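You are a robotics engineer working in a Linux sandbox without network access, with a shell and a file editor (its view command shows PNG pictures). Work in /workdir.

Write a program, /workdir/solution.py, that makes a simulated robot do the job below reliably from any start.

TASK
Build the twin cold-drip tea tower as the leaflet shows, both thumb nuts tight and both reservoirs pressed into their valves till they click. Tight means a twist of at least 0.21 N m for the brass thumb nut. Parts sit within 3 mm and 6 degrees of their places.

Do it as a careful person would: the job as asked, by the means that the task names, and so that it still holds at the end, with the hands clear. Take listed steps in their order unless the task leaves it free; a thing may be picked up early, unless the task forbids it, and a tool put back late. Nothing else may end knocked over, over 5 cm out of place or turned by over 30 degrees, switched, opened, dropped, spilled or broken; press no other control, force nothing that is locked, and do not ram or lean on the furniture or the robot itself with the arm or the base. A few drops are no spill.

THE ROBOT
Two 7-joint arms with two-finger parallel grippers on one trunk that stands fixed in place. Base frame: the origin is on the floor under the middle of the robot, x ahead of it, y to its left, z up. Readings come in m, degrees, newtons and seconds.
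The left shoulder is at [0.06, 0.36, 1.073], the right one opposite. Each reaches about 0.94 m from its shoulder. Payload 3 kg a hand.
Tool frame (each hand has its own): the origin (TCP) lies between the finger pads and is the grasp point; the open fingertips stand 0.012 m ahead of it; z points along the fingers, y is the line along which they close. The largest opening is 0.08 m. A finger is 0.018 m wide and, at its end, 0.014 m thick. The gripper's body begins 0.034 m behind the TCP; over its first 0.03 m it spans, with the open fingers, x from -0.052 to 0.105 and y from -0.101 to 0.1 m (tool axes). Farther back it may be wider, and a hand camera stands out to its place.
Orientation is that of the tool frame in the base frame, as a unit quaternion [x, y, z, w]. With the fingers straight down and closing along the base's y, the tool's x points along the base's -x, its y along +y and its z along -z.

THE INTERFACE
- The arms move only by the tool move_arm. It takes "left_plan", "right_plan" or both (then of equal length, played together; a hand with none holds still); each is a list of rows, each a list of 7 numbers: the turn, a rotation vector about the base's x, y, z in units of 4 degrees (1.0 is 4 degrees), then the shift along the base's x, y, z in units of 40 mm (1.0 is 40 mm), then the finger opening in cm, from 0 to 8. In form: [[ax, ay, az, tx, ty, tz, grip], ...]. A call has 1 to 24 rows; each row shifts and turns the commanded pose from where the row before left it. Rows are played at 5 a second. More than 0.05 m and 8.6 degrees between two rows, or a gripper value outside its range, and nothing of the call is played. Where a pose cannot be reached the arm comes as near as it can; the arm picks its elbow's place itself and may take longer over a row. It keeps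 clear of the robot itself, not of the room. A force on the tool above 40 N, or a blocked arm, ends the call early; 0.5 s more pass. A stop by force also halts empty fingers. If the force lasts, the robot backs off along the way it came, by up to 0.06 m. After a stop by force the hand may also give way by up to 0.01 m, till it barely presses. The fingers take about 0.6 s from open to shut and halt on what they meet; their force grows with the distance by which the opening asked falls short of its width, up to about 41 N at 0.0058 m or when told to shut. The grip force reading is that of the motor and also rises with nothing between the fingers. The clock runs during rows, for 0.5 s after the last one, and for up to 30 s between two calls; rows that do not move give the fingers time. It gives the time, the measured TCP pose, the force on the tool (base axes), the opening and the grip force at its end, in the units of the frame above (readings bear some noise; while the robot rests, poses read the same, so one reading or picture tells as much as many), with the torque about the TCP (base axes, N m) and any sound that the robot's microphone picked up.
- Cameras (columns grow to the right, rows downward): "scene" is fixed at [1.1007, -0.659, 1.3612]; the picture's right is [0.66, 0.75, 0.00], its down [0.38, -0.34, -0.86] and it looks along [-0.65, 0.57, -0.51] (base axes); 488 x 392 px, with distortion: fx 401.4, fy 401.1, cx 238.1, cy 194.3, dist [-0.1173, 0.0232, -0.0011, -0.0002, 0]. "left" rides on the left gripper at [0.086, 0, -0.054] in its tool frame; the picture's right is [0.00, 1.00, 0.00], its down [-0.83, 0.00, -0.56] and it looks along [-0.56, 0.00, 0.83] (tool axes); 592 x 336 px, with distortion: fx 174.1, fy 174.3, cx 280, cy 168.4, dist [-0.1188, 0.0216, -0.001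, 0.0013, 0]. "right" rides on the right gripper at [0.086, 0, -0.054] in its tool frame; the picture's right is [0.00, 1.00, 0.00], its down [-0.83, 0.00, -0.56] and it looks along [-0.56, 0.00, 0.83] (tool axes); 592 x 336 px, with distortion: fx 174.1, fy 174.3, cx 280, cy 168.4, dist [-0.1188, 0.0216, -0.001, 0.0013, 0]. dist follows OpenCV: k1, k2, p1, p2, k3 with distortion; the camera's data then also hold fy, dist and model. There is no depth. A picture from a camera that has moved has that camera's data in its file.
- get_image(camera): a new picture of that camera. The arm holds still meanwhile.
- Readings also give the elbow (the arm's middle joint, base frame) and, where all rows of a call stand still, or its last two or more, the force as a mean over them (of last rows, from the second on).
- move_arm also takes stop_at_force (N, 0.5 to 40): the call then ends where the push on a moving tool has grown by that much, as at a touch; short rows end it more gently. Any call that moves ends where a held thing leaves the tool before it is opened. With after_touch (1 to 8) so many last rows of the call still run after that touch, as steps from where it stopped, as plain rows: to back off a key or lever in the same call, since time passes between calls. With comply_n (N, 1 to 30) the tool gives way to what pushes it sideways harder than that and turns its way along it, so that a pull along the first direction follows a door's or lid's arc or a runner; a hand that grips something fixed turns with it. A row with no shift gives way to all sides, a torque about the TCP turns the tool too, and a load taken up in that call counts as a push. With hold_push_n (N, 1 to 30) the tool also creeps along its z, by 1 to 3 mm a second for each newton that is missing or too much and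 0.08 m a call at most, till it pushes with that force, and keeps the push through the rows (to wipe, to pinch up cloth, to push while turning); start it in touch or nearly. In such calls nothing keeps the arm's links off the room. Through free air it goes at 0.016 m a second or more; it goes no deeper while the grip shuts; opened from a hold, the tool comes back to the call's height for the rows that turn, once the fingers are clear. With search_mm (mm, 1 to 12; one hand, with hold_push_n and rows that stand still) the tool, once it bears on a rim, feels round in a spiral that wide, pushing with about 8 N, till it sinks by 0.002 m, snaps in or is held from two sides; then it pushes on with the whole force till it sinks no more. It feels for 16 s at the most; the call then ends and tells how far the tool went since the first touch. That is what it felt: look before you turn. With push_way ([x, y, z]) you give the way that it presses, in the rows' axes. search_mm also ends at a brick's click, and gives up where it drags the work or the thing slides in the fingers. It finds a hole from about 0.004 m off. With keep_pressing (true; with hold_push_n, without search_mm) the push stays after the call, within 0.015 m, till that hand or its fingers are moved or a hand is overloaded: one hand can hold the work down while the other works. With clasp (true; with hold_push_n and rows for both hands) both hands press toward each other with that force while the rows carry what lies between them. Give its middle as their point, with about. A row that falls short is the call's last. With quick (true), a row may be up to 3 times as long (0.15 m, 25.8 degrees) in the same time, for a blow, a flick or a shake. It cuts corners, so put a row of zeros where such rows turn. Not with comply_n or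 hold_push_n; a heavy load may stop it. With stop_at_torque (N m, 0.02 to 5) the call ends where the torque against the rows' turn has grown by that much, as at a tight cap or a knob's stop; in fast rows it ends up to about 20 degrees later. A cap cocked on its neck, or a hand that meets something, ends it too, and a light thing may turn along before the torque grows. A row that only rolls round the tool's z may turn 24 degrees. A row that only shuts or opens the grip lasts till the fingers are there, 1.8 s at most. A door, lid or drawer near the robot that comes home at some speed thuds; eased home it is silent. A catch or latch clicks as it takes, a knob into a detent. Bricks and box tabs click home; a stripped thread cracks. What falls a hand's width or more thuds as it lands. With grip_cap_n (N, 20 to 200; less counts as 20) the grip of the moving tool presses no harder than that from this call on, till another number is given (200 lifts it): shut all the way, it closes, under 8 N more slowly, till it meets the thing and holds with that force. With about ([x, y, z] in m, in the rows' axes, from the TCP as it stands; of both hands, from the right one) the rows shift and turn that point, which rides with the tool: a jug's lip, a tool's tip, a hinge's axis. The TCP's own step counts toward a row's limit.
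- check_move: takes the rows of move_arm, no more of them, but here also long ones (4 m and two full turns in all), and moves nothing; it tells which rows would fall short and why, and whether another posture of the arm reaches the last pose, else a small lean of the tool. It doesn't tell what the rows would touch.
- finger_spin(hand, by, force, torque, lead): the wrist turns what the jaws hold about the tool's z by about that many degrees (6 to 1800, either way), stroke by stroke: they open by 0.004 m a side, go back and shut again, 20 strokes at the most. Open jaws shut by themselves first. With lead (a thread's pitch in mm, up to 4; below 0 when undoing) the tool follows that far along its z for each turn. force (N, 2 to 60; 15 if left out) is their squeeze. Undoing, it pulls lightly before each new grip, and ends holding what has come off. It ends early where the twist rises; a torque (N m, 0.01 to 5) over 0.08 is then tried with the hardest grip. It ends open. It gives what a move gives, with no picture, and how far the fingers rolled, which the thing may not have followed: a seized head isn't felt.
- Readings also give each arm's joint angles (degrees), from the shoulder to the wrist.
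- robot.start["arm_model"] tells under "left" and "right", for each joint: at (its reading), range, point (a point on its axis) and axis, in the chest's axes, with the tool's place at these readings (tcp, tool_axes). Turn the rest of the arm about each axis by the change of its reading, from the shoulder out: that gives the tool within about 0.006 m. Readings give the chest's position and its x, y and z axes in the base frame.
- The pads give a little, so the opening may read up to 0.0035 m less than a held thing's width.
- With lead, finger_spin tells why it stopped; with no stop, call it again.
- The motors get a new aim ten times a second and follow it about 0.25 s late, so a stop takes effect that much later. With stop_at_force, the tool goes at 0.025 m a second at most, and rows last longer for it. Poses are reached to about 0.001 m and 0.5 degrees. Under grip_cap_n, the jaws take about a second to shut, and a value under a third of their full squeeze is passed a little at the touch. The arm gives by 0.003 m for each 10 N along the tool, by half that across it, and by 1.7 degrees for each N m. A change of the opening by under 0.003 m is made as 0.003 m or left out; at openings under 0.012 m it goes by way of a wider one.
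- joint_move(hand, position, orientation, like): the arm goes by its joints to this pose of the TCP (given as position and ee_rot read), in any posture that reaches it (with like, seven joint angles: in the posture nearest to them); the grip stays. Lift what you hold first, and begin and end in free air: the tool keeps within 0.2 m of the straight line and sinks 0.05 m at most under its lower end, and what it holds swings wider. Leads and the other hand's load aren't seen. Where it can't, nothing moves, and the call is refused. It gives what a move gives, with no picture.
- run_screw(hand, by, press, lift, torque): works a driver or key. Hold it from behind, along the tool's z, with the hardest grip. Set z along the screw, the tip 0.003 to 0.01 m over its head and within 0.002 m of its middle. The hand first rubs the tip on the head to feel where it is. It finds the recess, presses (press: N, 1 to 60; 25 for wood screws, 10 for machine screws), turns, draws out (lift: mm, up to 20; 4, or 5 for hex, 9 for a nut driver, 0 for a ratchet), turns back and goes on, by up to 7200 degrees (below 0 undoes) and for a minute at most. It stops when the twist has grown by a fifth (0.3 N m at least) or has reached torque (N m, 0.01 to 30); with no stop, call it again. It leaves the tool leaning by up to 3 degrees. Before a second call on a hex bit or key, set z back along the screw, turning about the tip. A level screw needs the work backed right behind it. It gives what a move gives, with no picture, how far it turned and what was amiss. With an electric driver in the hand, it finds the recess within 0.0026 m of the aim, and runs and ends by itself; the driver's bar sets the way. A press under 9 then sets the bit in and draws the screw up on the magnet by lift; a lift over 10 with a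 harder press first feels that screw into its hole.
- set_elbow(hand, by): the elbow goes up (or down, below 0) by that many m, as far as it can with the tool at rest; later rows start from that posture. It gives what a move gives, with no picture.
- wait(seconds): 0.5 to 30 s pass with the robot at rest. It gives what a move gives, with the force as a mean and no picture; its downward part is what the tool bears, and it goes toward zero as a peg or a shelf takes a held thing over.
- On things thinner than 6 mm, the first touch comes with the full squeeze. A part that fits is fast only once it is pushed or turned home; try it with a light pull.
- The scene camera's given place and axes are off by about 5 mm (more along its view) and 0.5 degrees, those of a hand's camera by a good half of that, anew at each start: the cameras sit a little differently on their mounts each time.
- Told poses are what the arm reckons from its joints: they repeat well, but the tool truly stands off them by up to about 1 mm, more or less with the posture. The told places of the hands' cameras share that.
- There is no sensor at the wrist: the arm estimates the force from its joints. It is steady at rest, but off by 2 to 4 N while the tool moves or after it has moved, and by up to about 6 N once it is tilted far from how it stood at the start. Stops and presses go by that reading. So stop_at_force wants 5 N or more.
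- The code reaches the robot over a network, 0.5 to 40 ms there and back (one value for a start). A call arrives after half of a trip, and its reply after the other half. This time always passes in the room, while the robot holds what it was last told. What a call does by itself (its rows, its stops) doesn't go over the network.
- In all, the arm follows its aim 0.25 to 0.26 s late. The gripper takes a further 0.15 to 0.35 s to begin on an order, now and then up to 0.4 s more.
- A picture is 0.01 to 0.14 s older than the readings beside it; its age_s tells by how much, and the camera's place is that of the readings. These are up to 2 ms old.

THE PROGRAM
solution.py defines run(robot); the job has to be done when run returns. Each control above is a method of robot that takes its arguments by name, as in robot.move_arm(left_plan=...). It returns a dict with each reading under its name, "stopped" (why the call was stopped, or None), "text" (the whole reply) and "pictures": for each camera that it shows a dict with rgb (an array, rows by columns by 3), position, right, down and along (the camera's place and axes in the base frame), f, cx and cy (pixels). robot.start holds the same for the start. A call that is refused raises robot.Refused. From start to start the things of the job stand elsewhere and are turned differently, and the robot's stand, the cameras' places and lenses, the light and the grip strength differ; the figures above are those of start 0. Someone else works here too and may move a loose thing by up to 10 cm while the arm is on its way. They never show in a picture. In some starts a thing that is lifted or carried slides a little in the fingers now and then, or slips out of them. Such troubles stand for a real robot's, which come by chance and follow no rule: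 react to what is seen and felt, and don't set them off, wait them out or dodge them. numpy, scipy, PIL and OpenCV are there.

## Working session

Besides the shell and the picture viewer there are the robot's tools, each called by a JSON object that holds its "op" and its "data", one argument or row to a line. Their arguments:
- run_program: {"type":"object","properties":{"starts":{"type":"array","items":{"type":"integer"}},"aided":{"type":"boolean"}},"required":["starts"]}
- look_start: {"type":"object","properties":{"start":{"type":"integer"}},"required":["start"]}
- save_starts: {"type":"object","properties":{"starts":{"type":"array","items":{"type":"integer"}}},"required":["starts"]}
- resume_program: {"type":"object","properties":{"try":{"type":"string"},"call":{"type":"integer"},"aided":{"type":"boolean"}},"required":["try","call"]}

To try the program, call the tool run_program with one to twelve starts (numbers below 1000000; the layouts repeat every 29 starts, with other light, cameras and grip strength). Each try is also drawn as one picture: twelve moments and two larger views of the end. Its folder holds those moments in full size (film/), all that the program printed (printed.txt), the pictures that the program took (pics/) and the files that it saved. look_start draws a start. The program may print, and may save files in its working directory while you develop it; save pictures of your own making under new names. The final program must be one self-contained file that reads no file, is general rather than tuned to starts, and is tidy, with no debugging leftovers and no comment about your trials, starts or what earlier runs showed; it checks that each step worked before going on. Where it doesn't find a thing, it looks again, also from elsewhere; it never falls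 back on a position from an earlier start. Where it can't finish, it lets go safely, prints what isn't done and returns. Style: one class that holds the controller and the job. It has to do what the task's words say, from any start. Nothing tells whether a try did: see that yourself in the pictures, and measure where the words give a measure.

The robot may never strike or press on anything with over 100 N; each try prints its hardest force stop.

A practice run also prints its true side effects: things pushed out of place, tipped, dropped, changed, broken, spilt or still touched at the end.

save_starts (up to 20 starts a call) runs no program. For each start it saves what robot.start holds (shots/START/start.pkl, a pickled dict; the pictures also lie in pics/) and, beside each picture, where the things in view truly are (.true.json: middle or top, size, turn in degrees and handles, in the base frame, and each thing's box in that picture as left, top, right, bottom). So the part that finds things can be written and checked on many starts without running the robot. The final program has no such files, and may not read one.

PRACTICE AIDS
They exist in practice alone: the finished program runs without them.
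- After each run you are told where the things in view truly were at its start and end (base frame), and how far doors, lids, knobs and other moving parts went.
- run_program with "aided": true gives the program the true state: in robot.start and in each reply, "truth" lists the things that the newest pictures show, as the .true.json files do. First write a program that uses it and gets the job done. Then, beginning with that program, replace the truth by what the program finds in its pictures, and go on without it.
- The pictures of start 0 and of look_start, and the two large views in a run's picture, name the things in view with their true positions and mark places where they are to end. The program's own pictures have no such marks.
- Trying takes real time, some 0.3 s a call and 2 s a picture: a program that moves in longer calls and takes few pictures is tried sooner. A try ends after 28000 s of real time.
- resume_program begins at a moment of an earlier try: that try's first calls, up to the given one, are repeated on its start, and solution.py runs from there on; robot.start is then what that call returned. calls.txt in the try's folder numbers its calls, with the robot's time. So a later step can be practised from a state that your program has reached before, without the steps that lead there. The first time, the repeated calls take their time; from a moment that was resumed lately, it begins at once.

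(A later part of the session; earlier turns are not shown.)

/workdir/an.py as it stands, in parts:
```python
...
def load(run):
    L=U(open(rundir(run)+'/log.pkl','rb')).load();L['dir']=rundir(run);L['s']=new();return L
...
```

```bash
cd /workdir && cat src/d_job.py; cat src/z_dev.py
```

```text
    # ------------------------------------------------------------------ surveying

    def sweep(self):
        """Pictures of the whole table from both hands."""
        for arm in self.arms.values():
            arm.opening = 0.08 if arm.p[2] > ROD_TOP + 0.04 else arm.opening
            self.rise(arm, max(1.08, self.travel_height(arm, arm.angles)))
            if abs(arm.angles[0]) > 30 or arm.side * arm.p[1] < 0.1:
                self.park(arm)
        height = max(1.06, self.travel_height(self.arms["left"], (0, 0, 0)))
        views = []
        for x in (0.34, 0.45, 0.56, 0.67, 0.77):
            plans = {}
            for hand, arm in self.arms.items():
                arm.opening, arm.parked = 0.08, False
                plans[hand] = self.rows(arm, (x, 0.165 * arm.side - 0.005, height), (0, 0, 0))
            self.check(arm, self.play(plans, 3))
            views += [self.look(arm) for arm in self.arms.values()]
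        return views

    def calibrate(self, views):
        """Finds the tower's base, and from views all round it, how each camera really sits on its hand."""
        model = KINDS["base"]
        self.tower = self.candidates("base", views, 1)[0][1]
        for hand, arm in self.arms.items():
            own = [view for view in views if view.hand == hand]
            for yaw, tilt, back in ((45, -15, 0.05), (90, 0, 0.04), (135, 25, -0.09), (180, 0, 0.09)):
                yaw = -arm.side * yaw
                place = np.r_[self.tower.p[:2], 1.08] - back * upright(UP, yaw).R[:, 0]
                self.travel(arm, place, np.array([yaw, tilt, 0.0]))
                own.append(self.look(arm))
            pose = self.fit(model.outline[:4], own, self.tower, [0.02, 0.02, 0.0005, 0.05, 0.05, 5],
                            search=shifts(0.012, 0.012, 0, 0.002), calibrate=[0.002] * 3 + [0.2] * 3)
            pose = self.fit(model.outline, own, pose, [0.02, 0.02, 0.0007, 0.1, 0.1, 5],
                            calibrate=[0.003] * 3 + [0.35] * 3)
            if pose.quality < 0.6:
                raise Setback("the tower's base was not found")
            self.tower = upright([*pose.p[:2], BASE_TOP], heading(pose))

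    def locate(self, kind, views, guess, reach, solids=()):
        """Fits a part that stands near guess."""
        search = shifts(reach, reach, 0, 0.002 if kind == "shelf" else 0.001)
        spread = [0.01, 0.01, 0.001, 0.1, 0.1, 0.1]
        if kind == "shelf":
            lying = TABLE + KINDS[kind].solids[0][2]
            search = np.vstack([search + np.eye(6)[2] * (top - guess.p[2]) for top in (KINDS[kind].top, lying)])
            spread = [0.01, 0.01, 0.01, 0.1, 0.1, 3]
        return self.fit(KINDS[kind].outline, views, guess, spread, solids, search)

    def nearest_views(self, views, point, count):
        showing = [view for view in views if self.sample(view.free, self.project(view, point[None]), cv2.INTER_NEAREST).all()]
        return sorted(showing, key=lambda view: np.linalg.norm(self.camera(view).p - 0.08 * view.R[:, 0] - point))[:count]

    def survey(self):
        """Finds all parts that are still to be fitted."""
        views = self.sweep()
        if self.leaflet is None:
            self.calibrate(views)
            guess = self.candidates("leaflet", views, 1)[0][1]
            self.leaflet = self.fit(KINDS["leaflet"].outline, views, guess, [0.05, 0.01, 0.001, 0.5, 0.1, 3],
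                                    search=shifts(0.02, 0.01, 0, 0.002))
        taken = [column(self.tower.p, 1, 0, (0.135, 0.055), heading(self.tower)),
                 column(self.leaflet.p + self.leaflet.R[:, 1] * 0.2, 1, 0, (1, 0.2), heading(self.leaflet))]
        self.loose = []
        for kind in dict.fromkeys(seat.kind for seat in self.seats if not seat.filled):
            found = [(colour, self.locate(kind, self.nearest_views(views, pose.p, 4), pose, 0.008))
                     for colour, pose in self.candidates(kind, views, 6, taken)]
            poses = []
            for _, pose in sorted(found, key=lambda pair: -pair[0] * pair[1].quality ** 2):
                if all(np.linalg.norm(pose.p - other.p) > 0.015 for other in poses):
                    poses.append(pose)
            wanted = sum(seat.kind == kind and not seat.filled for seat in self.seats)
            self.loose += [Record(kind=kind, pose=pose, detours=0) for pose in poses[:wanted]]
        if self.work_area is None:
            self.work_area = cv2.convexHull(np.float32([part.pose.p[:2] for part in self.loose]))
            self.holders = self.holders_of_parts()

    def holders_of_parts(self):
        """The blocks in which the valves and brew glasses stand, and the rings of the reservoirs."""
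        places = {kind: [part.pose.p for part in self.loose if part.kind == kind] for kind in KINDS}
        holders = [column(place, 0.757, 0.031) for place in places["reservoir"]]
        holders += [column(part.pose.p, 0.752, 0, (0.09, 0.05), heading(part.pose))
                    for part in self.loose if part.kind == "shelf" and part.pose.p[2] > 0.761]
        for glass in places["brew glass"]:
            valve = min(places["valve"], key=lambda place: abs(np.hypot(*(place - glass)[:2]) - 0.09))
            yaw = np.degrees(np.arctan2(*(valve - glass)[1::-1]))
            holders.append(column((valve + glass) / 2, 0.777, 0, (0.0725, 0.025), yaw))
        return holders

    # ------------------------------------------------------------------ taking and setting down

    def lower(self, arm, height, step, force=6):
        """Goes straight down (or up) to this height; tells whether a touch ended the move early."""
        stopped = self.play({arm.hand: self.rows(arm, [*arm.p[:2], height], step=step)}, stop_at_force=force)
        if stopped and "force on the tool" not in stopped:
            raise Setback(f"the {arm.hand} arm was stopped: {stopped}")
        return bool(stopped)

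    def take(self, plan):
        """Looks at the part from close by, grips it and lifts it clear of its place."""
        arm, part, kind, views = plan.arm, plan.part, plan.part.kind, []
        model, yaw = KINDS[kind], plan.take_yaw - heading(plan.part.pose)
        arm.opening = plan.grasp.opening
        for lift in (0.14, 0.04, None):
            position, angles = self.tool_pose(kind, part.pose, plan.grasp, heading(part.pose) + yaw, True)
            if lift is None:
                break
            place = self.within_reach(arm, position + lift * UP, angles)
            if views:
                self.go(arm, place, angles, 0.025, 3)
            else:
                self.travel(arm, place, angles)
            views.append(self.look(arm))
            pose = self.locate(kind, views, part.pose, 0.004 if len(views) > 1 else 0.01,
                               self.tower_solids() + self.loose_solids(part))
            if pose.quality < 0.3:
                raise Setback(f"the {kind} is not where it was")
            part.pose = upright(pose.p, heading(pose))
        self.go(arm, position + 0.03 * UP, angles)
        if self.lower(arm, position[2], 0.005):
            raise Setback(f"the fingers met something on their way to the {kind}")
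        width = self.set_fingers(arm, 0)
        if abs(width - model.width) > 0.004:
            raise Setback(f"the fingers closed on {width * 1000:.0f} mm instead of a {kind}")
        view = self.look(arm)
        grip = Record(p=(part.pose.p - view.p) @ view.R * (1, 0, 1), R=view.R.T @ upright(UP, arm.angles[0]).R)
        arm.held = Record(kind=kind, taken=grip, grip=grip)
        self.loose = [other for other in self.loose if other is not part]
        self.check_grip(arm, view)
        if self.lower(arm, arm.p[2] + 0.035, 0.005, 15):
            raise Setback(f"the {kind} is stuck in its place")

    def check_grip(self, arm, view):
        """Measures anew how the held part sits between the fingers."""
        held, model = arm.held, KINDS[arm.held.kind]
        if abs(self.reading[arm.hand + "_grip_width"] - model.width) > 0.004:
            raise Setback(f"the {held.kind} slipped out of the fingers")
        in_tool = Record(**{**vars(view), "p": np.zeros(3), "R": np.eye(3), "load": []})
        pose = self.fit(model.outline, [in_tool], held.taken, [0.0007, 0.001, 0.0005, 0.2, 0.2, 0.2])
        sideways = 0.002 if held.kind == "shelf" else 0
        slid = self.fit(model.outline, [in_tool], held.grip, [0.005, 0.001 + sideways, 0.005, 0.2 + 1000 * sideways, 8, 0.2 + 400 * sideways],
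                        (), shifts(0.003, sideways, 0.005, 0.001, 8))
        if slid.support > (1.0 if held.kind == "shelf" else 1.25) * pose.support:
            held.taken = pose = slid
        held.grip = Record(p=pose.p, R=pose.R)

    def holding_pose(self, arm, goal, yaw, lift=0.0):
        """The tool's pose that brings the held part upright to goal, or lift above it, at about this yaw."""
        grip = arm.held.grip
        level = angles_of(grip.R.T, 0)
        angles = np.array([yaw, *level[1:]])
        if arm.held.kind == "shelf":
            angles[0] += (heading(goal) + level[0] - yaw + 90) % 180 - 90
        axes = attitude(angles)
        mouth = grip.p - grip.R[:, 2] * KINDS[arm.held.kind].solids[-1][2]
        return goal.p + UP * (lift - KINDS[arm.held.kind].solids[-1][2]) - axes @ mouth, angles

    def release(self, arm):
        kind, arm.held = arm.held.kind, None
        self.set_fingers(arm, KINDS[kind].width + 0.01)
        self.go(arm, arm.p + 0.03 * UP, step=0.01)

    def set_down(self, arm, spot, yaw):
        """Sets the held part down on the table."""
        kind = arm.held.kind
        self.travel(arm, *self.holding_pose(arm, spot, yaw, 0.02))
        self.check_grip(arm, self.look(arm))
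        position, angles = self.holding_pose(arm, spot, yaw, 0.008)
        self.go(arm, position, angles)
        self.lower(arm, position[2] - 0.011, 0.001, 5)
        self.release(arm)
        self.loose.append(Record(kind=kind, pose=spot, detours=1))

    # ------------------------------------------------------------------ fitting parts

    def tower_outline(self):
        outline = list(KINDS["base"].outline)
        for seat in self.seats:
            if seat.filled:
                outline += moved(KINDS[seat.kind].outline[:4 if seat.kind == "shelf" else 1], seat.x, seat.top - BASE_TOP)
        return outline

    def find_tower(self, views):
        pose = self.fit(self.tower_outline(), views, self.tower, [0.01, 0.01, 0.0007, 0.05, 0.05, 2],
                        self.tower_solids(), shifts(0.008, 0.008, 0, 0.001))
        if pose.quality < 0.35:
            raise Setback("the tower is not where it was")
        self.tower = upright([*pose.p[:2], BASE_TOP], heading(pose))

    def aim(self, seat, views):
        """The seat's pose, measured on the very part or rod that is to guide the new part."""
        goal, under = self.seat_pose(seat), None
        if seat.guide == "base":
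            return goal
        if seat.guide in ("rod", "rods"):
            places = (0.0,) if seat.guide == "rod" else (-ROD_X, ROD_X)
            outline = [element for x in places for element in (flanks(-0.06, -0.002, 0.0039, x), ring(0, 0.003, x, "far"))]
            guess = upright([*goal.p[:2], ROD_TOP], heading(goal))
        else:
            under = [other for other in self.seats if other.filled and other.kind == seat.guide and other.x in (0, seat.x)][-1]
            outline, guess = KINDS[under.kind].outline, self.seat_pose(under)
        lengthy = seat.guide in ("rods", "shelf")
        pose = self.fit(outline, views, guess, [0.002, 0.002, 0.001, 0.1, 0.1, 0.5 if lengthy else 0.01],
                        self.tower_solids([under]))
        offset = (goal.p - guess.p) @ guess.R
        return upright([*(pose.p + pose.R @ (offset * (1, 1, 0)))[:2], seat.top], heading(pose))

    def view_seat(self, arm, seat, yaw):
        """Pictures of the seat from places where the held part does not hide it."""
        goal, views = self.seat_pose(seat), []
        angles = self.holding_pose(arm, goal, yaw)[1]
        height, eye = self.travel_height(arm, angles), attitude(angles) @ CAMERA_PLACE
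        back = 0.02 + (height + eye[2] - seat.top + KINDS[seat.kind].solids[-1][2]) * np.tan(np.radians(max(0, -angles[1])))
        spots = {"rod": [(0, 0.05), (0, -0.05)],
                 "rods": [(-ROD_X, 0.08), (ROD_X, 0.08), (ROD_X, -0.08), (-ROD_X, -0.08)]}.get(seat.guide, [(0, 0)])
        for along, aside in spots:
            place = goal.p + upright(UP, angles[0]).R @ [along - back - abs(aside) / 3, aside, 0] - eye
            self.travel(arm, self.within_reach(arm, [*place[:2], height], angles), angles)
            views.append(self.look(arm))
        return views

    def fit_in(self, arm, seat, yaw):
        """Carries the held part to its seat and lowers it home."""
        kind, views = seat.kind, self.view_seat(arm, seat, yaw)
        self.check_grip(arm, views[-1])
        self.find_tower(views)
        goal = self.aim(seat, views)
        self.travel(arm, *self.holding_pose(arm, goal, yaw, seat.entry + 0.025))
        for lift in (0.006, 0.003):
            views.append(self.look(arm))
            self.check_grip(arm, views[-1])
            goal = self.aim(seat, views)
            self.go(arm, *self.holding_pose(arm, goal, yaw, seat.entry + lift), step=0.01, rest=3)
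        for attempt in range(5):
            home = self.holding_pose(arm, goal, yaw)[0][2]
            touched = self.lower(arm, max(arm.p[2] - 0.024, home - 0.008), 0.001)
            if kind in ("nut", "reservoir"):
                raise Setback("nut")
            if not touched and arm.p[2] > home + 0.016:
                touched = self.lower(arm, home + 0.006, 0.004, 8)
            if not touched and not self.lower(arm, home - 0.008, 0.001):
                raise Setback(f"the {kind} found no seat")
            print("   home %.1f touch %.1f" % (home * 1000, arm.p[2] * 1000))
            if arm.p[2] < home + 0.0025:
                break
            self.play({arm.hand: []}, 2, hold_push_n=7, search_mm=3, push_way=[0, 0, -1])
            self.check_grip(arm, self.look(arm))
            position, angles = self.holding_pose(arm, goal, yaw)
            self.go(arm, [*position[:2], arm.p[2] + 0.001], angles)
        else:
            raise Setback(f"the {kind} does not go in")
        self.look(arm)
        self.release(arm)
        seat.filled = True
        self.go(arm, arm.p + 0.03 * UP, rest=3)
        self.fit(KINDS[kind].outline, [self.look(arm)], goal, [0.002, 0.002, 0.002, 0.1, 0.1, 1 if kind == "shelf" else 0.1],
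                 self.tower_solids([seat]))

    def do_step(self, step):
        seats = [seat for seat in self.seats if seat.step == step and not seat.filled]
        kind, goals = seats[0].kind, [self.seat_pose(seat) for seat in seats]
        parts = [part for part in self.loose if part.kind == kind]
        plan = self.plan(parts, goals)
        movable = [part for part in parts if not part.detours]
        if min(plan.gaps) < (-0.001 if kind == "shelf" else 0.0025) and movable and kind not in ("valve", "brew glass", "reservoir"):
            detour = self.plan_detour(movable, goals)
            if detour and min(detour.gaps) > min(plan.gaps) + 0.001:
                self.take(detour)
                self.set_down(detour.arm, detour.spot, detour.put_yaw)
                return
        if min(plan.gaps) < -0.002:
            raise Setback(f"no {kind} can be reached")
        self.take(plan)
        self.fit_in(plan.arm, seats[plan.goal], plan.put_yaw)

    def build(self):
        if self.tower is None:
            self.survey()
        while not all(seat.filled for seat in self.seats):
            self.do_step(min(seat.step for seat in self.seats if not seat.filled))
        for arm in self.arms.values():
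            self.park(arm)


import pickle, time, base64, zlib, traceback, sys
np.set_printoptions(precision=2,suppress=True,linewidth=200)
class Proxy:
    def __init__(s,r,n): s.r=r;s.n=n;s.start=r.start;s.Refused=r.Refused;s.calls=[];s.pic=None
    def __getattr__(s,name):
        f=getattr(s.r,name)
        def g(**k):
            res=f(**k);s.n+=1
            if name=='get_image': s.pic=res['pictures'][k['camera']];s.truth=res.get('truth')
            else:
                s.calls.append((s.n,name,k,{a:b for a,b in res.items() if a not in('pictures','text','truth')}))
                extra=[l for l in res['text'].split('\n') if not l.startswith(('t:','left','right','chest','truth'))]
                if extra and not(len(extra)==1 and res['stopped'] and 'as much as was asked' in res['stopped']): print('   #%d %s:'%(s.n,name),' | '.join(extra)[:400])
            return res
        return g
def ang(R): return Rotation.from_matrix(R).as_rotvec(degrees=True)
class Dev(TeaTower):
    def __init__(s,robot,state=None):
        st=pickle.loads(zlib.decompress(base64.b64decode(state))) if state else None
        s.log=[];s.views={};s.t0=time.time()
        robot=Proxy(robot,st['n'] if st else 0)
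        if st:
            s.robot=robot;s.reading={**st['reading'],**robot.start};s.__dict__.update(st['vars'])
        else: super().__init__(robot)
    def snap(s,tag):
        v={k:x for k,x in vars(s).items() if k not in('robot','reading','log','views','t0')}
        pickle.dump(dict(n=s.robot.n,vars=v,reading={k:x for k,x in s.reading.items() if k not in('pictures','truth')},tag=tag),open('state_%03d.pkl'%s.robot.n,'wb'))
    def make_view(s,hand,picture,gap):
        v=super().make_view(hand,picture,gap);v.id=s.robot.n
        s.views[v.id]=(hand,{k:x for k,x in picture.items() if k!='rgb'},gap,s.robot.truth)
        return v
    def look(s,arm):
        p,a=arm.p.copy(),np.array(arm.angles,float);v=super().look(arm)
        s.log.append(dict(what='look',id=v.id,by=sys._getframe(1).f_code.co_name,sent=(p,a),got=(v.p,arm.angles),held=arm.held and pickle.loads(pickle.dumps(arm.held)),elbow=s.reading[arm.hand+'_elbow'],joints=s.reading[arm.hand+'_joint angles']))
        return v
    def fit(s,outline,views,guess,spread,solids=(),search=None,calibrate=None):
        mounts={h:Record(p=a.mount.p.copy(),R=a.mount.R.copy()) for h,a in s.arms.items()}
        r=super().fit(outline,views,guess,spread,solids,search,calibrate)
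        by=sys._getframe(1).f_code.co_name
        if by=='locate': by=sys._getframe(2).f_code.co_name+'.locate'
        if not by.startswith(('<list','survey.')):
            s.log.append(dict(what='fit',by=by,outline=outline,views=[(v.id,v.p,v.R,v.load) for v in views],guess=Record(p=guess.p,R=guess.R),spread=spread,solids=solids,search=search,calibrate=calibrate,result=r,mounts=mounts))
            print('   %-12s #%d'%(by,views[-1].id),'p',(r.p*1000).round(1),'d',((r.p-guess.p)*1000).round(1),ang(r.R@guess.R.T).round(2),'q%.2f n%d'%(r.quality,r.support))
        return r
    def lower(s,arm,height,step,force=6,**k):
        z=arm.p[2];r=super().lower(arm,height,step,force,**k)
        print('   lower #%d %.1f->%.1f at %.1f %s'%(s.robot.n,z*1e3,height*1e3,s.told_position(arm)[2]*1e3,'TOUCH' if r else ''),'F',s.reading[arm.hand+'_wrist_force'],'M',s.reading[arm.hand+'_moment'])
        return r
    def set_fingers(s,arm,o,*a,**k):
        w=super().set_fingers(arm,o,*a,**k);print('   fingers %.1f -> %.1f gf %s'%(o*1e3,w*1e3,s.reading[arm.hand+'_grasp_force']));return w
    def survey(s,*a):
        super().survey(*a)
        print('SURVEY tower',(s.tower.p*1000).round(1),round(heading(s.tower),2),' '.join('%s(%.0f,%.0f q%.2f)'%(p.kind[:4],*p.pose.p[:2]*1000,p.pose.quality) for p in s.loose if hasattr(p.pose,'quality')))
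        for h,a in s.arms.items(): print(' mount',h,(a.mount.p-CAMERA_PLACE)*1000,ang(a.mount.R@CAMERA_AXES.T))
    def do_step(s,step):
        s.snap(('step',step));return super().do_step(step)
    def take(s,P):
        g=P.grasp;print('TAKE #%d t%.0f real%.0f'%(s.robot.n,s.reading['t'],time.time()-s.t0),P.part.kind,P.arm.hand,(P.part.pose.p*1000).round(),'tilt',g.tilt,'along %.0f aside %.0f'%(g.along*1e3,g.aside*1e3),'roll',g.roll,'yaws %.0f %.0f'%(P.take_yaw,P.put_yaw),'gaps',np.array(P.gaps)*1000)
        return super().take(P)
    def fit_in(s,arm,seat,yaw):
        s.snap(('fit_in',arm.hand,[i for i,x in enumerate(s.seats) if x is seat][0],yaw));print(' FIT #%d'%s.robot.n,seat.kind,seat.x);return super().fit_in(arm,seat,yaw)
def run(robot):
    d=Dev(robot,STATE)
    try:
        tag=pickle.loads(zlib.decompress(base64.b64decode(STATE)))['tag'] if STATE else ('step',)
        if 'experiment' in globals(): experiment(d,tag)
        else:
            if tag[0]=='fit_in': d.fit_in(d.arms[tag[1]],d.seats[tag[2]],tag[3])
            d.build()
    except Exception: traceback.print_exc(file=sys.stdout);d.snap(('step',-1))
    print('END #%d t%.0f real%.0f'%(d.robot.n,d.reading['t'],time.time()-d.t0),'filled',sum(x.filled for x in d.seats))
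    pickle.dump(dict(log=d.log,views=d.views,calls=d.robot.calls),open('log.pkl','wb'))
```

View /workdir/start0/pics/000_scene.png

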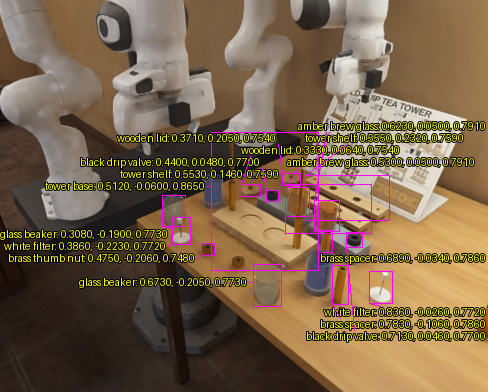

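```bash
cd /workdir && ls runs v | head -120; cat an.py off.py t_plan.py vw.py; cat /tmp/ex1.py; ls runs/017*/ runs/016*
```

```text
runs:
003_start1
004_start0
005_start0
006_start0
007_start29
008_start58
009_start0
009_start1
009_start10
009_start11
009_start2
009_start3
009_start4
009_start5
009_start6
009_start7
009_start8
009_start9
010_start12
010_start13
010_start14
010_start15
010_start16
010_start17
010_start18
010_start19
010_start20
011_start21
011_start22
011_start23
011_start24
011_start25
011_start26
011_start27
011_start28
012_start0
013_start0
014_start0
015_start0
016_start0
017_start0

v:
a.png
b.png
det0.pkl
det1.pkl
det10.pkl
det11.pkl
det12.pkl
det13.pkl
det14.pkl
det15.pkl
det16.pkl
det17.pkl
det18.pkl
det19.pkl
det2.pkl
det20.pkl
det21.pkl
det22.pkl
det23.pkl
det24.pkl
det25.pkl
det26.pkl
det27.pkl
det28.pkl
det3.pkl
det4.pkl
det5.pkl
det6.pkl
det7.pkl
det8.pkl
det9.pkl
left.png
m0.png
m1.png
m2.png
o1.txt
o2.txt
right.png
scene.png
from off import *
import off,json,os
from vw import mont,hs,vs
class U(pickle.Unpickler):
    def find_class(s,m,n):
        return getattr(off,n) if m.startswith('<') else super().find_class(m,n)
def rundir(run): return glob.glob(f'/workdir/runs/{run}*')[0]
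def load(run):
    L=U(open(rundir(run)+'/log.pkl','rb')).load();L['dir']=rundir(run);L['s']=new();return L
def picfile(L,i):
    if 'files' not in L:
        L['files']={}
        J=[(f,np.array(json.load(open(f))['position'])) for f in sorted(glob.glob(L['dir']+'/pics/*.json')) if not f.endswith('true.json') and not os.path.basename(f).startswith('000')]
        k=0
        for j in sorted(L['views']):
            while np.abs(J[k][1]-L['views'][j][1]['position']).max()>1e-4 or L['views'][j][0] not in J[k][0]: k+=1
            L['files'][j]=J[k][0][:-5]+'.png';k+=1
    return L['files'][i]
def raw(L,i): return cv2.imread(picfile(L,i))
def view(L,i):
    h,p,gap,_=L['views'][i];v=L['s'].make_view(h,{**p,'rgb':raw(L,i)[...,::-1]},gap);v.id=i;return v
def views_of(L,f):
    for h,m in f['mounts'].items(): L['s'].arms[h].mount=Record(p=m.p.copy(),R=m.R.copy())
    V=[]
    for i,p,R,ld in f['views']:
        v=view(L,i);v.p,v.R,v.load=p,R,ld;V.append(v)
    return V
def fits(L,by=None,i=None): return [f for f in L['log'] if f['what']=='fit' and (by is None or f['by'].startswith(by)) and (i is None or f['views'][-1][0]==i)]
def show(L,f,size=400,only=None):
    V=views_of(L,f)
    return [overlay(L['s'],v,f['outline'],f['result'],f['solids'],size=size) for v in (V if only is None else V[-only:])]
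import sys,time,types,pickle,glob
import numpy as np, cv2
np.set_printoptions(precision=2,suppress=True,linewidth=200)
src=open('/workdir/src/a_head.py').read()+''.join(open(f).read() for f in sorted(glob.glob('/workdir/src/[b-y]_*.py')))
exec(compile(src,'see','exec'))
def new():
    return TeaTower(Record(start=pickle.load(open('/workdir/shots/0/start.pkl','rb'))))
def mnt(s,h): m=s.arms[h].mount; return np.r_[(m.p-CAMERA_PLACE)*1000,Rotation.from_matrix(m.R@CAMERA_AXES.T).as_rotvec(degrees=True)]
def square(r,step):
    return shifts(r,r,0,step)
def overlay(s,view,outline,pose,solids=(),scale=4,pad=14,size=None):
    t=s.visible_outline(view,outline,pose,solids); px=s.project(view,t.local@pose.R.T+pose.p)
    im=view.image[...,::-1].astype(np.uint8).copy(); im[view.free==0]//=2
    if len(px)==0: return im[:50,:50]
    lo=np.maximum(px.min(0)-pad,0).astype(int);hi=(px.max(0)+pad).astype(int)
    if size: scale=size/(hi-lo).max()
    im=cv2.resize(im[lo[1]:hi[1],lo[0]:hi[0]],None,fx=scale,fy=scale,interpolation=cv2.INTER_CUBIC)
    for u in (px-lo+.5)*scale-.5: cv2.circle(im,tuple(np.round(u).astype(int)),0 if scale<3 else 1,(0,255,0),-1)
    return im
from off import *
def setup(st):
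    D=pickle.load(open(f'v/det{st}.pkl','rb'));s=new()
    s.tower=D['base'][0];s.leaflet=D['leaflet'][0]
    s.loose=[Record(kind=k,pose=upright([*p.p[:2],KINDS[k].top if p.p[2]>0.761 or k!='shelf' else 0.755],heading(p))) for k in D if k not in('base','leaflet') for p in D[k]]
    s.holders=s.holders_of_parts()
    s.work_area=cv2.convexHull(np.float32([p.pose.p[:2] for p in s.loose]))
    return s
def why(s,P,goal):
    k=P.part.kind;i=int(np.argmin(P.gaps));ob=s.obstacles(P.part)
    pos,ang=s.tool_pose(k,[P.part.pose,goal][i],P.grasp,[P.take_yaw,P.put_yaw][i],i==0)
    import off;rec=[];d0=off.distances
    def d(*a):
        r=d0(*a);rec.append((a,r));return r
    off.distances=d;s.strain(P.arm,pos,ang,[P.grasp.opening,KINDS[k].width+.01][i],ob,[]);off.distances=d0
    (pts,cols),r=rec[0];rad=np.r_[s.hand_spheres(P.arm,.05)[:,3],[.058]*15];r=r-rad[:,None];a,b=np.unravel_index(r.argmin(),r.shape)
    return ' <%s yaw%.0f pt%d/%d%s ob%d%s>'%((P.part.pose.p[:2]*1000).round(),ang[0],a,len(pts),((pts[a]-pos)@attitude(ang)*1000).round(),b,(np.array(cols[b])[[0,1,6,7]]*1000).round())
if __name__=='__main__':
  for st in map(int,sys.argv[1:]):
    s=setup(st);t0=time.time();line=''
    for step in range(10):
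        while True:
            seats=[x for x in s.seats if x.step==step and not x.filled]
            if not seats: break
            k=seats[0].kind;parts=[p for p in s.loose if p.kind==k]
            P=s.plan(parts,[s.seat_pose(x) for x in seats])
            if min(P.gaps)<0.0025 and not all(hasattr(p,'moved') for p in parts) and k not in('valve','brew glass','reservoir'):
                Q=s.plan_detour([p for p in parts if not hasattr(p,'moved')],[s.seat_pose(x) for x in seats])
                if Q and min(Q.gaps)>min(P.gaps)+0.001:
                    line+=' [%s:%s,t%d,a%.0f,g%.0f/%.0f was %.0f]'%(k[:4],Q.arm.hand[0],Q.grasp.tilt,Q.grasp.along*1e3,*np.array(Q.gaps)*1000,min(P.gaps)*1000);Q.part.pose=Q.spot;Q.part.moved=1;continue
            if P.cost==np.inf: line+=' %s:NONE%s'%(k,parts[0].pose.p[:2]);seats[0].filled=True;s.loose=[p for p in s.loose if p is not parts[0]];continue
            g=P.grasp
            if min(P.gaps)<0.0025: line+=why(s,P,s.seat_pose(seats[P.goal]))
            if min(P.gaps)<0.0035 or abs(g.tilt)>24 or k=='shelf':
                line+=' %s:%s,t%d%s,g%.0f/%.0f'%(k[:4],P.arm.hand[0],g.tilt,',a%.0f,s%.0f,r%d'%(g.along*1e3,g.aside*1e3,g.roll) if k=='shelf' else '',*np.array(P.gaps)*1000)
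            seats[P.goal].filled=True;s.loose=[p for p in s.loose if p is not P.part]
            for a in s.arms.values(): a.parked=a is not P.arm
    print(st,line,'T%.0f'%(time.time()-t0),flush=True)
import pickle, cv2, numpy as np, glob, json, sys
def load(run):
    return pickle.load(open(glob.glob(f'/workdir/runs/{run}*')[0]+'/log.pkl','rb'))
def bgr(p): return np.ascontiguousarray(p['rgb'][:,:,::-1])
def mont(ims,cols,name='/workdir/v/a.png',scale=1):
    ims=[cv2.resize(i,None,fx=scale,fy=scale,interpolation=cv2.INTER_CUBIC) if scale!=1 else i for i in ims]
    H=max(i.shape[0] for i in ims);W=max(i.shape[1] for i in ims)
    ims=[cv2.copyMakeBorder(i,0,H-i.shape[0],0,W-i.shape[1],0) for i in ims]
    while len(ims)%cols: ims.append(np.zeros_like(ims[0]))
    cv2.imwrite(name,np.vstack([np.hstack(ims[i:i+cols]) for i in range(0,len(ims),cols)]))
def proj(p,X):
    X=np.asarray(X,float); d=X-p['position']
    x=d@p['right'];y=d@p['down'];z=d@p['along']
    x=x/z;y=y/z;k1,k2,p1,p2,k3=p['dist'];r2=x*x+y*y;k=1+k1*r2+k2*r2*r2+k3*r2**3
    xd=x*k+2*p1*x*y+p2*(r2+2*x*x);yd=y*k+p1*(r2+2*y*y)+2*p2*x*y
    return np.stack([p['f']*xd+p['cx'],p['fy']*yd+p['cy']],-1)
def plane(p,o,u,v,ur,vr,res):
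    a=np.arange(ur[0],ur[1],res);b=np.arange(vr[1],vr[0],-res)
    X=np.asarray(o)+a[None,:,None]*np.asarray(u)+b[:,None,None]*np.asarray(v)
    uv=proj(p,X).astype(np.float32)
    return cv2.remap(bgr(p),uv[...,0],uv[...,1],cv2.INTER_CUBIC)
def side(p,xy,zr,hw=0.04,res=0.0002,grid=0.01):
    d=np.r_[np.asarray(xy)-p['position'][:2],0];d/=np.linalg.norm(d);u=np.cross(d,[0,0,1])
    im=plane(p,[xy[0],xy[1],0],u,[0,0,1],(-hw,hw),zr,res)
    for z in np.arange(np.ceil(zr[0]/grid)*grid,zr[1],grid):
        y=int(round((zr[1]-z)/res)); cv2.line(im,(0,y),(12,y),(0,255,0),1); cv2.putText(im,f'{z*1000:.0f}',(14,y+4),0,0.4,(0,255,0),1)
    for a in np.arange(-hw,hw,grid):
        x=int(round((a+hw)/res)); cv2.line(im,(x,0),(x,10),(0,255,0),1)
    return im
def og(p,z,xr,yr,res=0.0005):
    im=plane(p,[0,0,z],[1,0,0],[0,1,0],xr,yr,res)
    for x in np.arange(np.ceil(xr[0]/.02)*.02,xr[1],.02):
        c=int(round((x-xr[0])/res)); cv2.line(im,(c,0),(c,8),(0,255,0)); cv2.putText(im,f'{x*1000:.0f}',(c-10,20),0,0.35,(0,255,0))
    for y in np.arange(np.ceil(yr[0]/.02)*.02,yr[1],.02):
        c=int(round((yr[1]-y)/res)); cv2.line(im,(0,c),(8,c),(0,255,0)); cv2.putText(im,f'{y*1000:.0f}',(10,c+4),0,0.35,(0,255,0))
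    return im
def hs(ims):
    H=max(i.shape[0] for i in ims); return np.hstack([cv2.copyMakeBorder(i,0,H-i.shape[0],0,2,0) for i in ims])
def vs(ims):
    W=max(i.shape[1] for i in ims); return np.vstack([cv2.copyMakeBorder(i,0,2,0,W-i.shape[1],0) for i in ims])
def tr(d,name):
    return [(t['centre'],t['yaw'],t['tilt']) for t in (d.robot.truth or []) if name in t['name']]
def st(d,arm,tag):
    r=d.reading;h=arm.hand
    print(tag,'t',r['t'],r[h+'_position'],angles_of(Rotation.from_quat(r[h+'_ee_rot']).as_matrix(),0),'F',r[h+'_wrist_force'],'M',r[h+'_moment'],'w',r[h+'_grip_width'],r[h+'_grasp_force'],r[h+'_joint angles'][6],{k:v for k,v in r.items() if not k.startswith(('left','right','chest','text','truth','pictures'))})
    d.robot.get_image(camera=h);print('    ',tr(d,'nut'),tr(d,'base'))
def experiment(d,tag):
    arm=d.arms['right'];st(d,arm,'start')
    for k in range(7):
        d.reading=d.robot.finger_spin(hand='right',by=360 if k==0 else 720,force=20,torque=0.3,lead=1.25);st(d,arm,'spin')
        if k==0: print(d.reading['text'][:1500])
runs/016_start0:
calls.txt
film
film.png
log.pkl
pics
printed.txt
solution.py
state_093.pkl
state_105.pkl
state_131.pkl
state_142.pkl
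state_159.pkl
state_170.pkl
state_187.pkl
state_199.pkl
state_217.pkl
state_229.pkl
state_255.pkl
state_266.pkl
state_287.pkl
state_299.pkl
state_320.pkl
state_332.pkl
state_357.pkl
state_369.pkl
state_381.pkl

runs/017_start0/:
calls.txt
film
film.png
log.pkl
pics
printed.txt
solution.py
```

```bash
cd /workdir && cut -c1-420 runs/017_start0/printed.txt | head -60; grep -v "aim \|check_grip\|locate" runs/016_start0/printed.txt | cut -c1-170 | tail -60
```

```text
start t 574.0 [0.4002, -0.0643, 0.9982] [41.47 -0.5   0.67] F [-0.4, 0.4, 0.3] M [-0.01, -0.12, -0.07] w 0.0281 38.3 -3.2 {'stopped': "stopped in row 17 (right hand): the force on the tool changed by as much as was asked; the commanded pose now lies on the row's line, as far along as the tool got", 't': 574.0, 'stopped in row 17 (right hand)': "the force on the tool changed by as much as was asked; the commanded pose
     [([0.4, -0.064, 0.991], 42.0, 5)] [([0.512, -0.06, 0.865], 2.0, 0)]
   #383 finger_spin: fingers rolled: 360.0 | strokes: 4
spin t 603.9 [0.4008, -0.0635, 0.9973] [41.33 -0.18  0.79] F [-0.6, -1.6, -0.6] M [0.02, -0.09, -0.12] w 0.0443 0.0 -9.1 {'stopped': None, 't': 603.9, 'fingers rolled': 360.0, 'strokes': 4}
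     [([0.4, -0.064, 0.989], 41.0, 0)] [([0.512, -0.06, 0.865], 2.0, 0)]
t: 603.9
left_position: [0.4695, 0.3695, 1.1805]
left_ee_rot: [0.002, 1.0, -0.002, -0.003]
left_wrist_force: [-0.6, 0.7, 3.1]
left_mean force: [-0.54, 0.7, 3.11]
left_moment: [-0.23, 0.11, 0.08]
left_grip_width: 0.0616
left_grasp_force: 0.1
left_joint angles: [3.3, -27.1, -3.8, 129.8, -1.6, 77.5, 0.0]
left_elbow: [-0.0101, 0.37, 1.3919]
right_position: [0.4008, -0.0635, 0.9973]
right_ee_rot: [-0.353, 0.936, 0.007, -0.001]
right_wrist_force: [-0.6, -1.6, -0.6]
right_mean force: [-0.58, -1.55, -0.7]
right_moment: [0.02, -0.09, -0.12]
right_grip_width: 0.0443
right_grasp_force: 0.0
right_joint angles: [4.3, -13.3, 36.3, 142.5, 11.5, 48.7, -9.1]
right_elbow: [0.0481, -0.3119, 1.3961]
chest position: [-0.0, -0.0001, 1.0729]
chest axes: [[1.0, 0.0, 0.0], [0.0, 1.0, 0.0], [0.0, 0.0, 1.0]]
fingers rolled: 360.0
strokes: 4
   #385 finger_spin: fingers rolled: 720.0 | strokes: 6
spin t 657.2 [0.4003, -0.0637, 0.9954] [40.24 -0.64  0.74] F [-2.4, -0.7, -1.0] M [-0.08, -0.35, 0.06] w 0.0443 0.0 -8.7 {'stopped': None, 't': 657.2, 'fingers rolled': 720.0, 'strokes': 6}
     [([0.4, -0.064, 0.987], 40.0, 0)] [([0.512, -0.06, 0.865], 2.0, 0)]
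   #387 finger_spin: fingers rolled: 720.0 | strokes: 6
spin t 710.6 [0.4005, -0.0643, 0.9935] [39.61 -0.9   1.14] F [-1.6, 0.1, -1.3] M [-0.08, -0.22, 0.04] w 0.0443 0.0 -8.6 {'stopped': None, 't': 710.6, 'fingers rolled': 720.0, 'strokes': 6}
     [([0.4, -0.064, 0.984], 40.0, 0)] [([0.512, -0.061, 0.865], 2.0, 0)]
   #389 finger_spin: fingers rolled: 505.0 | strokes: 6 | stopped: the twist at the wrist rose to the torque asked for
spin t 759.0 [0.4006, -0.0634, 0.9916] [51.03 -1.01  0.53] F [-1.0, 0.6, 0.0] M [-0.13, -0.16, -0.08] w 0.0443 0.1 -18.6 {'stopped': 'the twist at the wrist rose to the torque asked for', 't': 759.0, 'fingers rolled': 505.0, 'strokes': 6}
     [([0.4, -0.064, 0.982], -128.0, 0)] [([0.512, -0.061, 0.865], 1.0, 0)]
   #391 finger_spin: fingers rolled: 363.0 | strokes: 6 | stopped: the twist at the wrist rose to the torque asked for
spin t 809.6 [0.4005, -0.0635, 0.9915] [47.79 -0.9   0.61] F [0.2, -3.1, 0.5] M [0.2, -0.07, -0.06] w 0.0436 0.1 -15.8 {'stopped': 'the twist at the wrist rose to the torque asked for', 't': 809.6, 'fingers rolled': 363.0, 'strokes': 6}
     [([0.4, -0.064, 0.982], -129.0, 0)] [([0.512, -0.061, 0.865], 1.0, 0)]
   #393 finger_spin: fingers rolled: 720.0 | strokes: 6
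spin t 872.0 [0.4001, -0.0637, 0.9915] [48.67 -0.9   0.6 ] F [-1.3, -1.5, 0.8] M [0.14, -0.17, 0.0] w 0.0443 0.0 -15.6 {'stopped': None, 't': 872.0, 'fingers rolled': 720.0, 'strokes': 6}
     [([0.4, -0.064, 0.982], -131.0, 0)] [([0.512, -0.061, 0.865], 1.0, 0)]
   #395 finger_spin: fingers rolled: 720.0 | strokes: 7
spin t 940.7 [0.4002, -0.0638, 0.9914] [51.33 -0.5   0.52] F [-0.6, -1.1, 0.4] M [0.04, -0.01, -0.08] w 0.0436 0.0 -17.2 {'stopped': None, 't': 940.7, 'fingers rolled': 720.0, 'strokes': 7}
     [([0.4, -0.064, 0.982], -132.0, 0)] [([0.512, -0.061, 0.865], 1.0, 0)]
END #396 t941 real985 filled 10
 FIT #266 spacer 0.112
   find_tower   #271 p [513.6 -58.6 766.2] d [-1.6  1.4  0.2] [-0.02 -0.01 -0.33] q0.80 n405
   lower #279 1089.4->1065.4 at 1064.7  F [-1.2, 0.2, 1.1] M [0.12, 0.0, 0.03]
   lower #281 1065.4->968.4 at 966.8  F [0.1, 2.8, 0.0] M [-0.13, 0.08, 0.07]
   lower #282 968.4->954.4 at 964.0 TOUCH F [0.2, 1.0, 1.8] M [0.04, 0.06, 0.21]
   home 962.4 touch 964.0
   fingers 27.4 -> 28.1 gf 0.0
   fit_in       #287 p [624.9 -55.5 959. ] d [-0.9  0.   1. ] [ 0.01 -0.01 -0.  ] q0.75 n84
TAKE #287 t443 real719 spacer right [ 786. -105.  831.] tilt 0 along 0 aside 0 roll 0 yaws 10 42 gaps [8.05 4.08]
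   lower #296 864.3->834.3 at 834.1  F [-1.3, -0.4, 1.2] M [-0.01, -0.1, 0.01]
   fingers 0.0 -> 17.3 gf 41.4
   lower #299 833.8->868.8 at 869.4  F [-0.7, -2.2, -2.0] M [0.08, -0.21, -0.11]
 FIT #299 spacer -0.112
   find_tower   #304 p [513.7 -59.5 766.5] d [ 0.1 -0.9  0.5] [-0.01 -0.    0.  ] q0.65 n536
   lower #312 1086.1->1062.1 at 1061.2  F [-1.5, -2.1, -1.3] M [0.07, -0.24, -0.11]
   lower #314 1062.1->965.1 at 963.2  F [-0.9, -1.7, -1.2] M [0.11, -0.16, 0.01]
   lower #315 965.1->951.1 at 961.0 TOUCH F [-0.8, -1.5, 0.1] M [0.1, -0.13, -0.13]
   home 959.1 touch 961.0
   fingers 27.4 -> 27.4 gf 0.0
   fit_in       #320 p [401.4 -62.  960. ] d [-0.2  0.5  2. ] [-0.03 -0.02  0.  ] q0.88 n81
TAKE #320 t492 real823 shelf left [554. 147. 766.] tilt 0 along 5 aside 0 roll 0 yaws -1 2 gaps [14.01 30.48]
   lower #329 796.5->766.5 at 765.8  F [0.0, -0.5, 3.1] M [-0.04, 0.05, 0.08]
   fingers 0.0 -> 51.8 gf 41.0
   lower #332 766.3->801.3 at 801.0  F [0.0, 1.0, 1.2] M [-0.02, 0.07, 0.05]
 FIT #332 shelf 0.0
   find_tower   #341 p [513.4 -58.3 766.2] d [-0.3  1.2  0.2] [-0.01  0.   -0.14] q0.59 n153
   lower #348 1007.7->983.7 at 988.3 TOUCH F [0.9, 1.6, 3.4] M [-0.13, -0.04, -0.02]
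   home 972.7 touch 988.3
   #349 move_arm: the left tool went since the first touch: [-0.0005, 0.0007, -0.015] | stopped in row 2 (left hand): it sank and bears again, or is held from two sides; 
   lower #352 974.5->964.6 at 973.2 TOUCH F [0.9, 2.0, 2.8] M [-0.25, 0.14, 0.07]
   home 972.6 touch 973.2
   fingers 62.0 -> 61.6 gf 0.1
   fit_in       #357 p [513.9 -58.2 973.8] d [ 0.4 -0.   0.8] [ 0.   -0.04 -0.03] q0.91 n225
TAKE #357 t542 real954 nut right [ 477. -205.  757.] tilt 0 along 0 aside 0 roll 0 yaws 40 41 gaps [13.82  6.  ]
   lower #366 785.9->755.9 at 756.5  F [-1.5, -1.6, 0.4] M [0.06, -0.19, -0.05]
   fingers 0.0 -> 28.8 gf 41.5
   lower #369 756.3->791.3 at 791.2  F [-2.3, -1.2, -0.8] M [0.05, -0.31, -0.09]
 FIT #369 nut -0.112
   find_tower   #374 p [514.2 -59.2 767.2] d [ 0.7 -0.9  1.2] [-0.03  0.01 -0.06] q0.79 n566
   lower #381 1010.4->986.4 at 998.6 TOUCH F [-0.4, 0.4, 0.3] M [-0.01, -0.12, -0.07]
Traceback (most recent call last):
  File "solution.py", line 1122, in run
    d.build()
    ~~~~~~~^^
  File "solution.py", line 1047, in build
    self.do_step(min(seat.step for seat in self.seats if not seat.filled))
    ~~~~~~~~~~~~^^^^^^^^^^^^^^^^^^^^^^^^^^^^^^^^^^^^^^^^^^^^^^^^^^^^^^^^^^
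  File "solution.py", line 1109, in do_step
    s.snap(('step',step));return super().do_step(step)
                                 ~~~~~~~~~~~~~~~^^^^^^
  File "solution.py", line 1041, in do_step
    self.fit_in(plan.arm, seats[plan.goal], plan.put_yaw)
    ~~~~~~~~~~~^^^^^^^^^^^^^^^^^^^^^^^^^^^^^^^^^^^^^^^^^^
  File "solution.py", line 1114, in fit_in
    s.snap(('fit_in',arm.hand,[i for i,x in enumerate(s.seats) if x is seat][0],yaw));print(' FIT #%d'%s.robot.n,seat.kind,seat.x);return super().fit_in(arm,seat,yaw)
                                                                                                                                          ~~~~~~~~~~~~~~^^^^^^^^^^^^^^
  File "solution.py", line 1005, in fit_in
    raise Setback("nut")
<run_path>.Setback: nut
END #381 t574 real1029 filled 10
```

```bash
cd /workdir && cat t_det.py data.py truth.py; python - <<'E'
import json,glob
f=sorted(glob.glob('/workdir/shots/0/pics/*true.json'))[0]
for t in json.load(open(f))[:30] if isinstance(json.load(open(f)),list) else json.load(open(f)).items(): print(str(t)[:300])
E
```

```text
from off import *
from data import *
from truth import truth
from vw import hs,vs
names={'beaker':'glass beaker','shelf':'tower shelf','brew glass':'amber brew glass','filter':'white filter','spacer':'brass spacer','nut':'brass thumb nut','valve':'black drip valve','reservoir':'blue reservoir','lid':'wooden lid','base':'tower base'}
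OUT={}
for st in map(int,sys.argv[1:]):
    t0=time.time();s=new();L=survey(st);V=[s.make_view(l['cam'],l['pic'],0.08) for l in L if l['tag'] in('sur','cal')]
    S=V[:sum(l['tag']=='sur' for l in L)]
    T=truth(st)
    def err(k,p):
        d=[np.linalg.norm(p.p[:2]-t['centre'][:2]) for t in T if t['name']==names.get(k)]
        return min(d)*1000 if d else -1
    c=s.candidates('base',S,1)[0]
    B={}
    for h in HANDS:
        W=[v for v in V if v.hand==h]
        b=s.fit(KINDS['base'].outline[:4],W,c[1],[.02,.02,.0005,.05,.05,5],search=square(.012,.002),calibrate=[.002]*3+[.2]*3)
        B[h]=b=s.fit(KINDS['base'].outline,W,b,[.02,.02,.0007,.1,.1,5],calibrate=[.003]*3+[.35]*3)
    s.arms['left'].mount.p+=FINGERS_DOWN@((B['right'].p-B['left'].p)*[1,1,0])
    sol=[column(b.p,1,0,(.135,.055),heading(b))];OUT[st]={'base':[b]}
    line=''
    for k in KINDS:
        if k=='base':continue
        out=[]
        for sc,p in s.candidates(k,S,1 if k=='leaflet' else 6,sol):
            near=sorted(V,key=lambda v:np.linalg.norm(s.camera(v).p-p.p-v.R[:,0]*0.08))
            near=[v for v in near if s.sample(v.free,s.project(v,p.p[None]),0)[0,0]][:4]
            if k=='leaflet': f=s.fit(KINDS[k].outline,V,p,[.05,.01,.001,.5,.1,3],search=square(.01,.002)*[2,1,1,1,1,1])
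            elif k=='shelf': f=s.fit(KINDS[k].outline,near,p,[.01,.01,.01,.1,.1,3],search=np.vstack([square(.008,.002)-np.eye(6)[2]*z for z in(0,.012)]))
            else: f=s.fit(KINDS[k].outline,near,p,[.01,.01,.001,.1,.1,.1],search=square(.008,.001))
            out.append((sc,f))
        out.sort(key=lambda o:-o[0]*o[1].quality**2)
        if k!='leaflet':
            for i in range(len(out)-1,0,-1):
                if any(np.linalg.norm(out[i][1].p-o[1].p)<0.015 for o in out[:i]): del out[i]
        OUT[st][k]=[o[1] for o in out[:2]]
        if k=='leaflet':
            f=out[0][1];sol.append(column(f.p+f.R[:,1]*0.2,1,0,(1,.2),heading(f)));pass
        else:
            e=[err(k,o[1])-err('base',b) for o in out[:2]]
            line+=' %s %d/%d q%d/%d%s'%(k[:4],*[100*o[0]*o[1].quality**2 for o in out[1:3]],100*min(o[1].quality for o in out[:2]),100*max(o[1].quality for o in out[2:]),' BAD%d'%max(e) if (min(e) if k=='nut' and 0 else max(e))>4 and k!='nut' else '')
    print(st,line,flush=True)
    pickle.dump(OUT[st],open(f'v/det{st}.pkl','wb'))
import pickle,glob
def survey(s):
    run='009' if s<12 else '010' if s<21 else '011'
    return pickle.load(open(f'/workdir/runs/{run}_start{s}/log.pkl','rb'))
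import json
def truth(s):
    T={}
    for c in ['scene','left','right']:
        for t in json.load(open(f'/workdir/shots/{s}/pics/000_{c}.true.json'))['things']:
            T[(t['name'],tuple(t['centre']))]=t
    return list(T.values())
('time_s', 0.0)
('things', [{'name': 'tower base', 'centre': [0.512, -0.06, 0.865], 'size': [0.27, 0.11, 0.25], 'yaw': 2.0, 'tilt': 0, 'foot_top_z': [0.74, 0.99], 'box': [79, -22, 213, 202]}, {'name': 'tower shelf', 'centre': [0.553, 0.146, 0.759], 'size': [0.26, 0.052, 0.015], 'yaw': -1.0, 'tilt': 0, 'foot_top_z':
```

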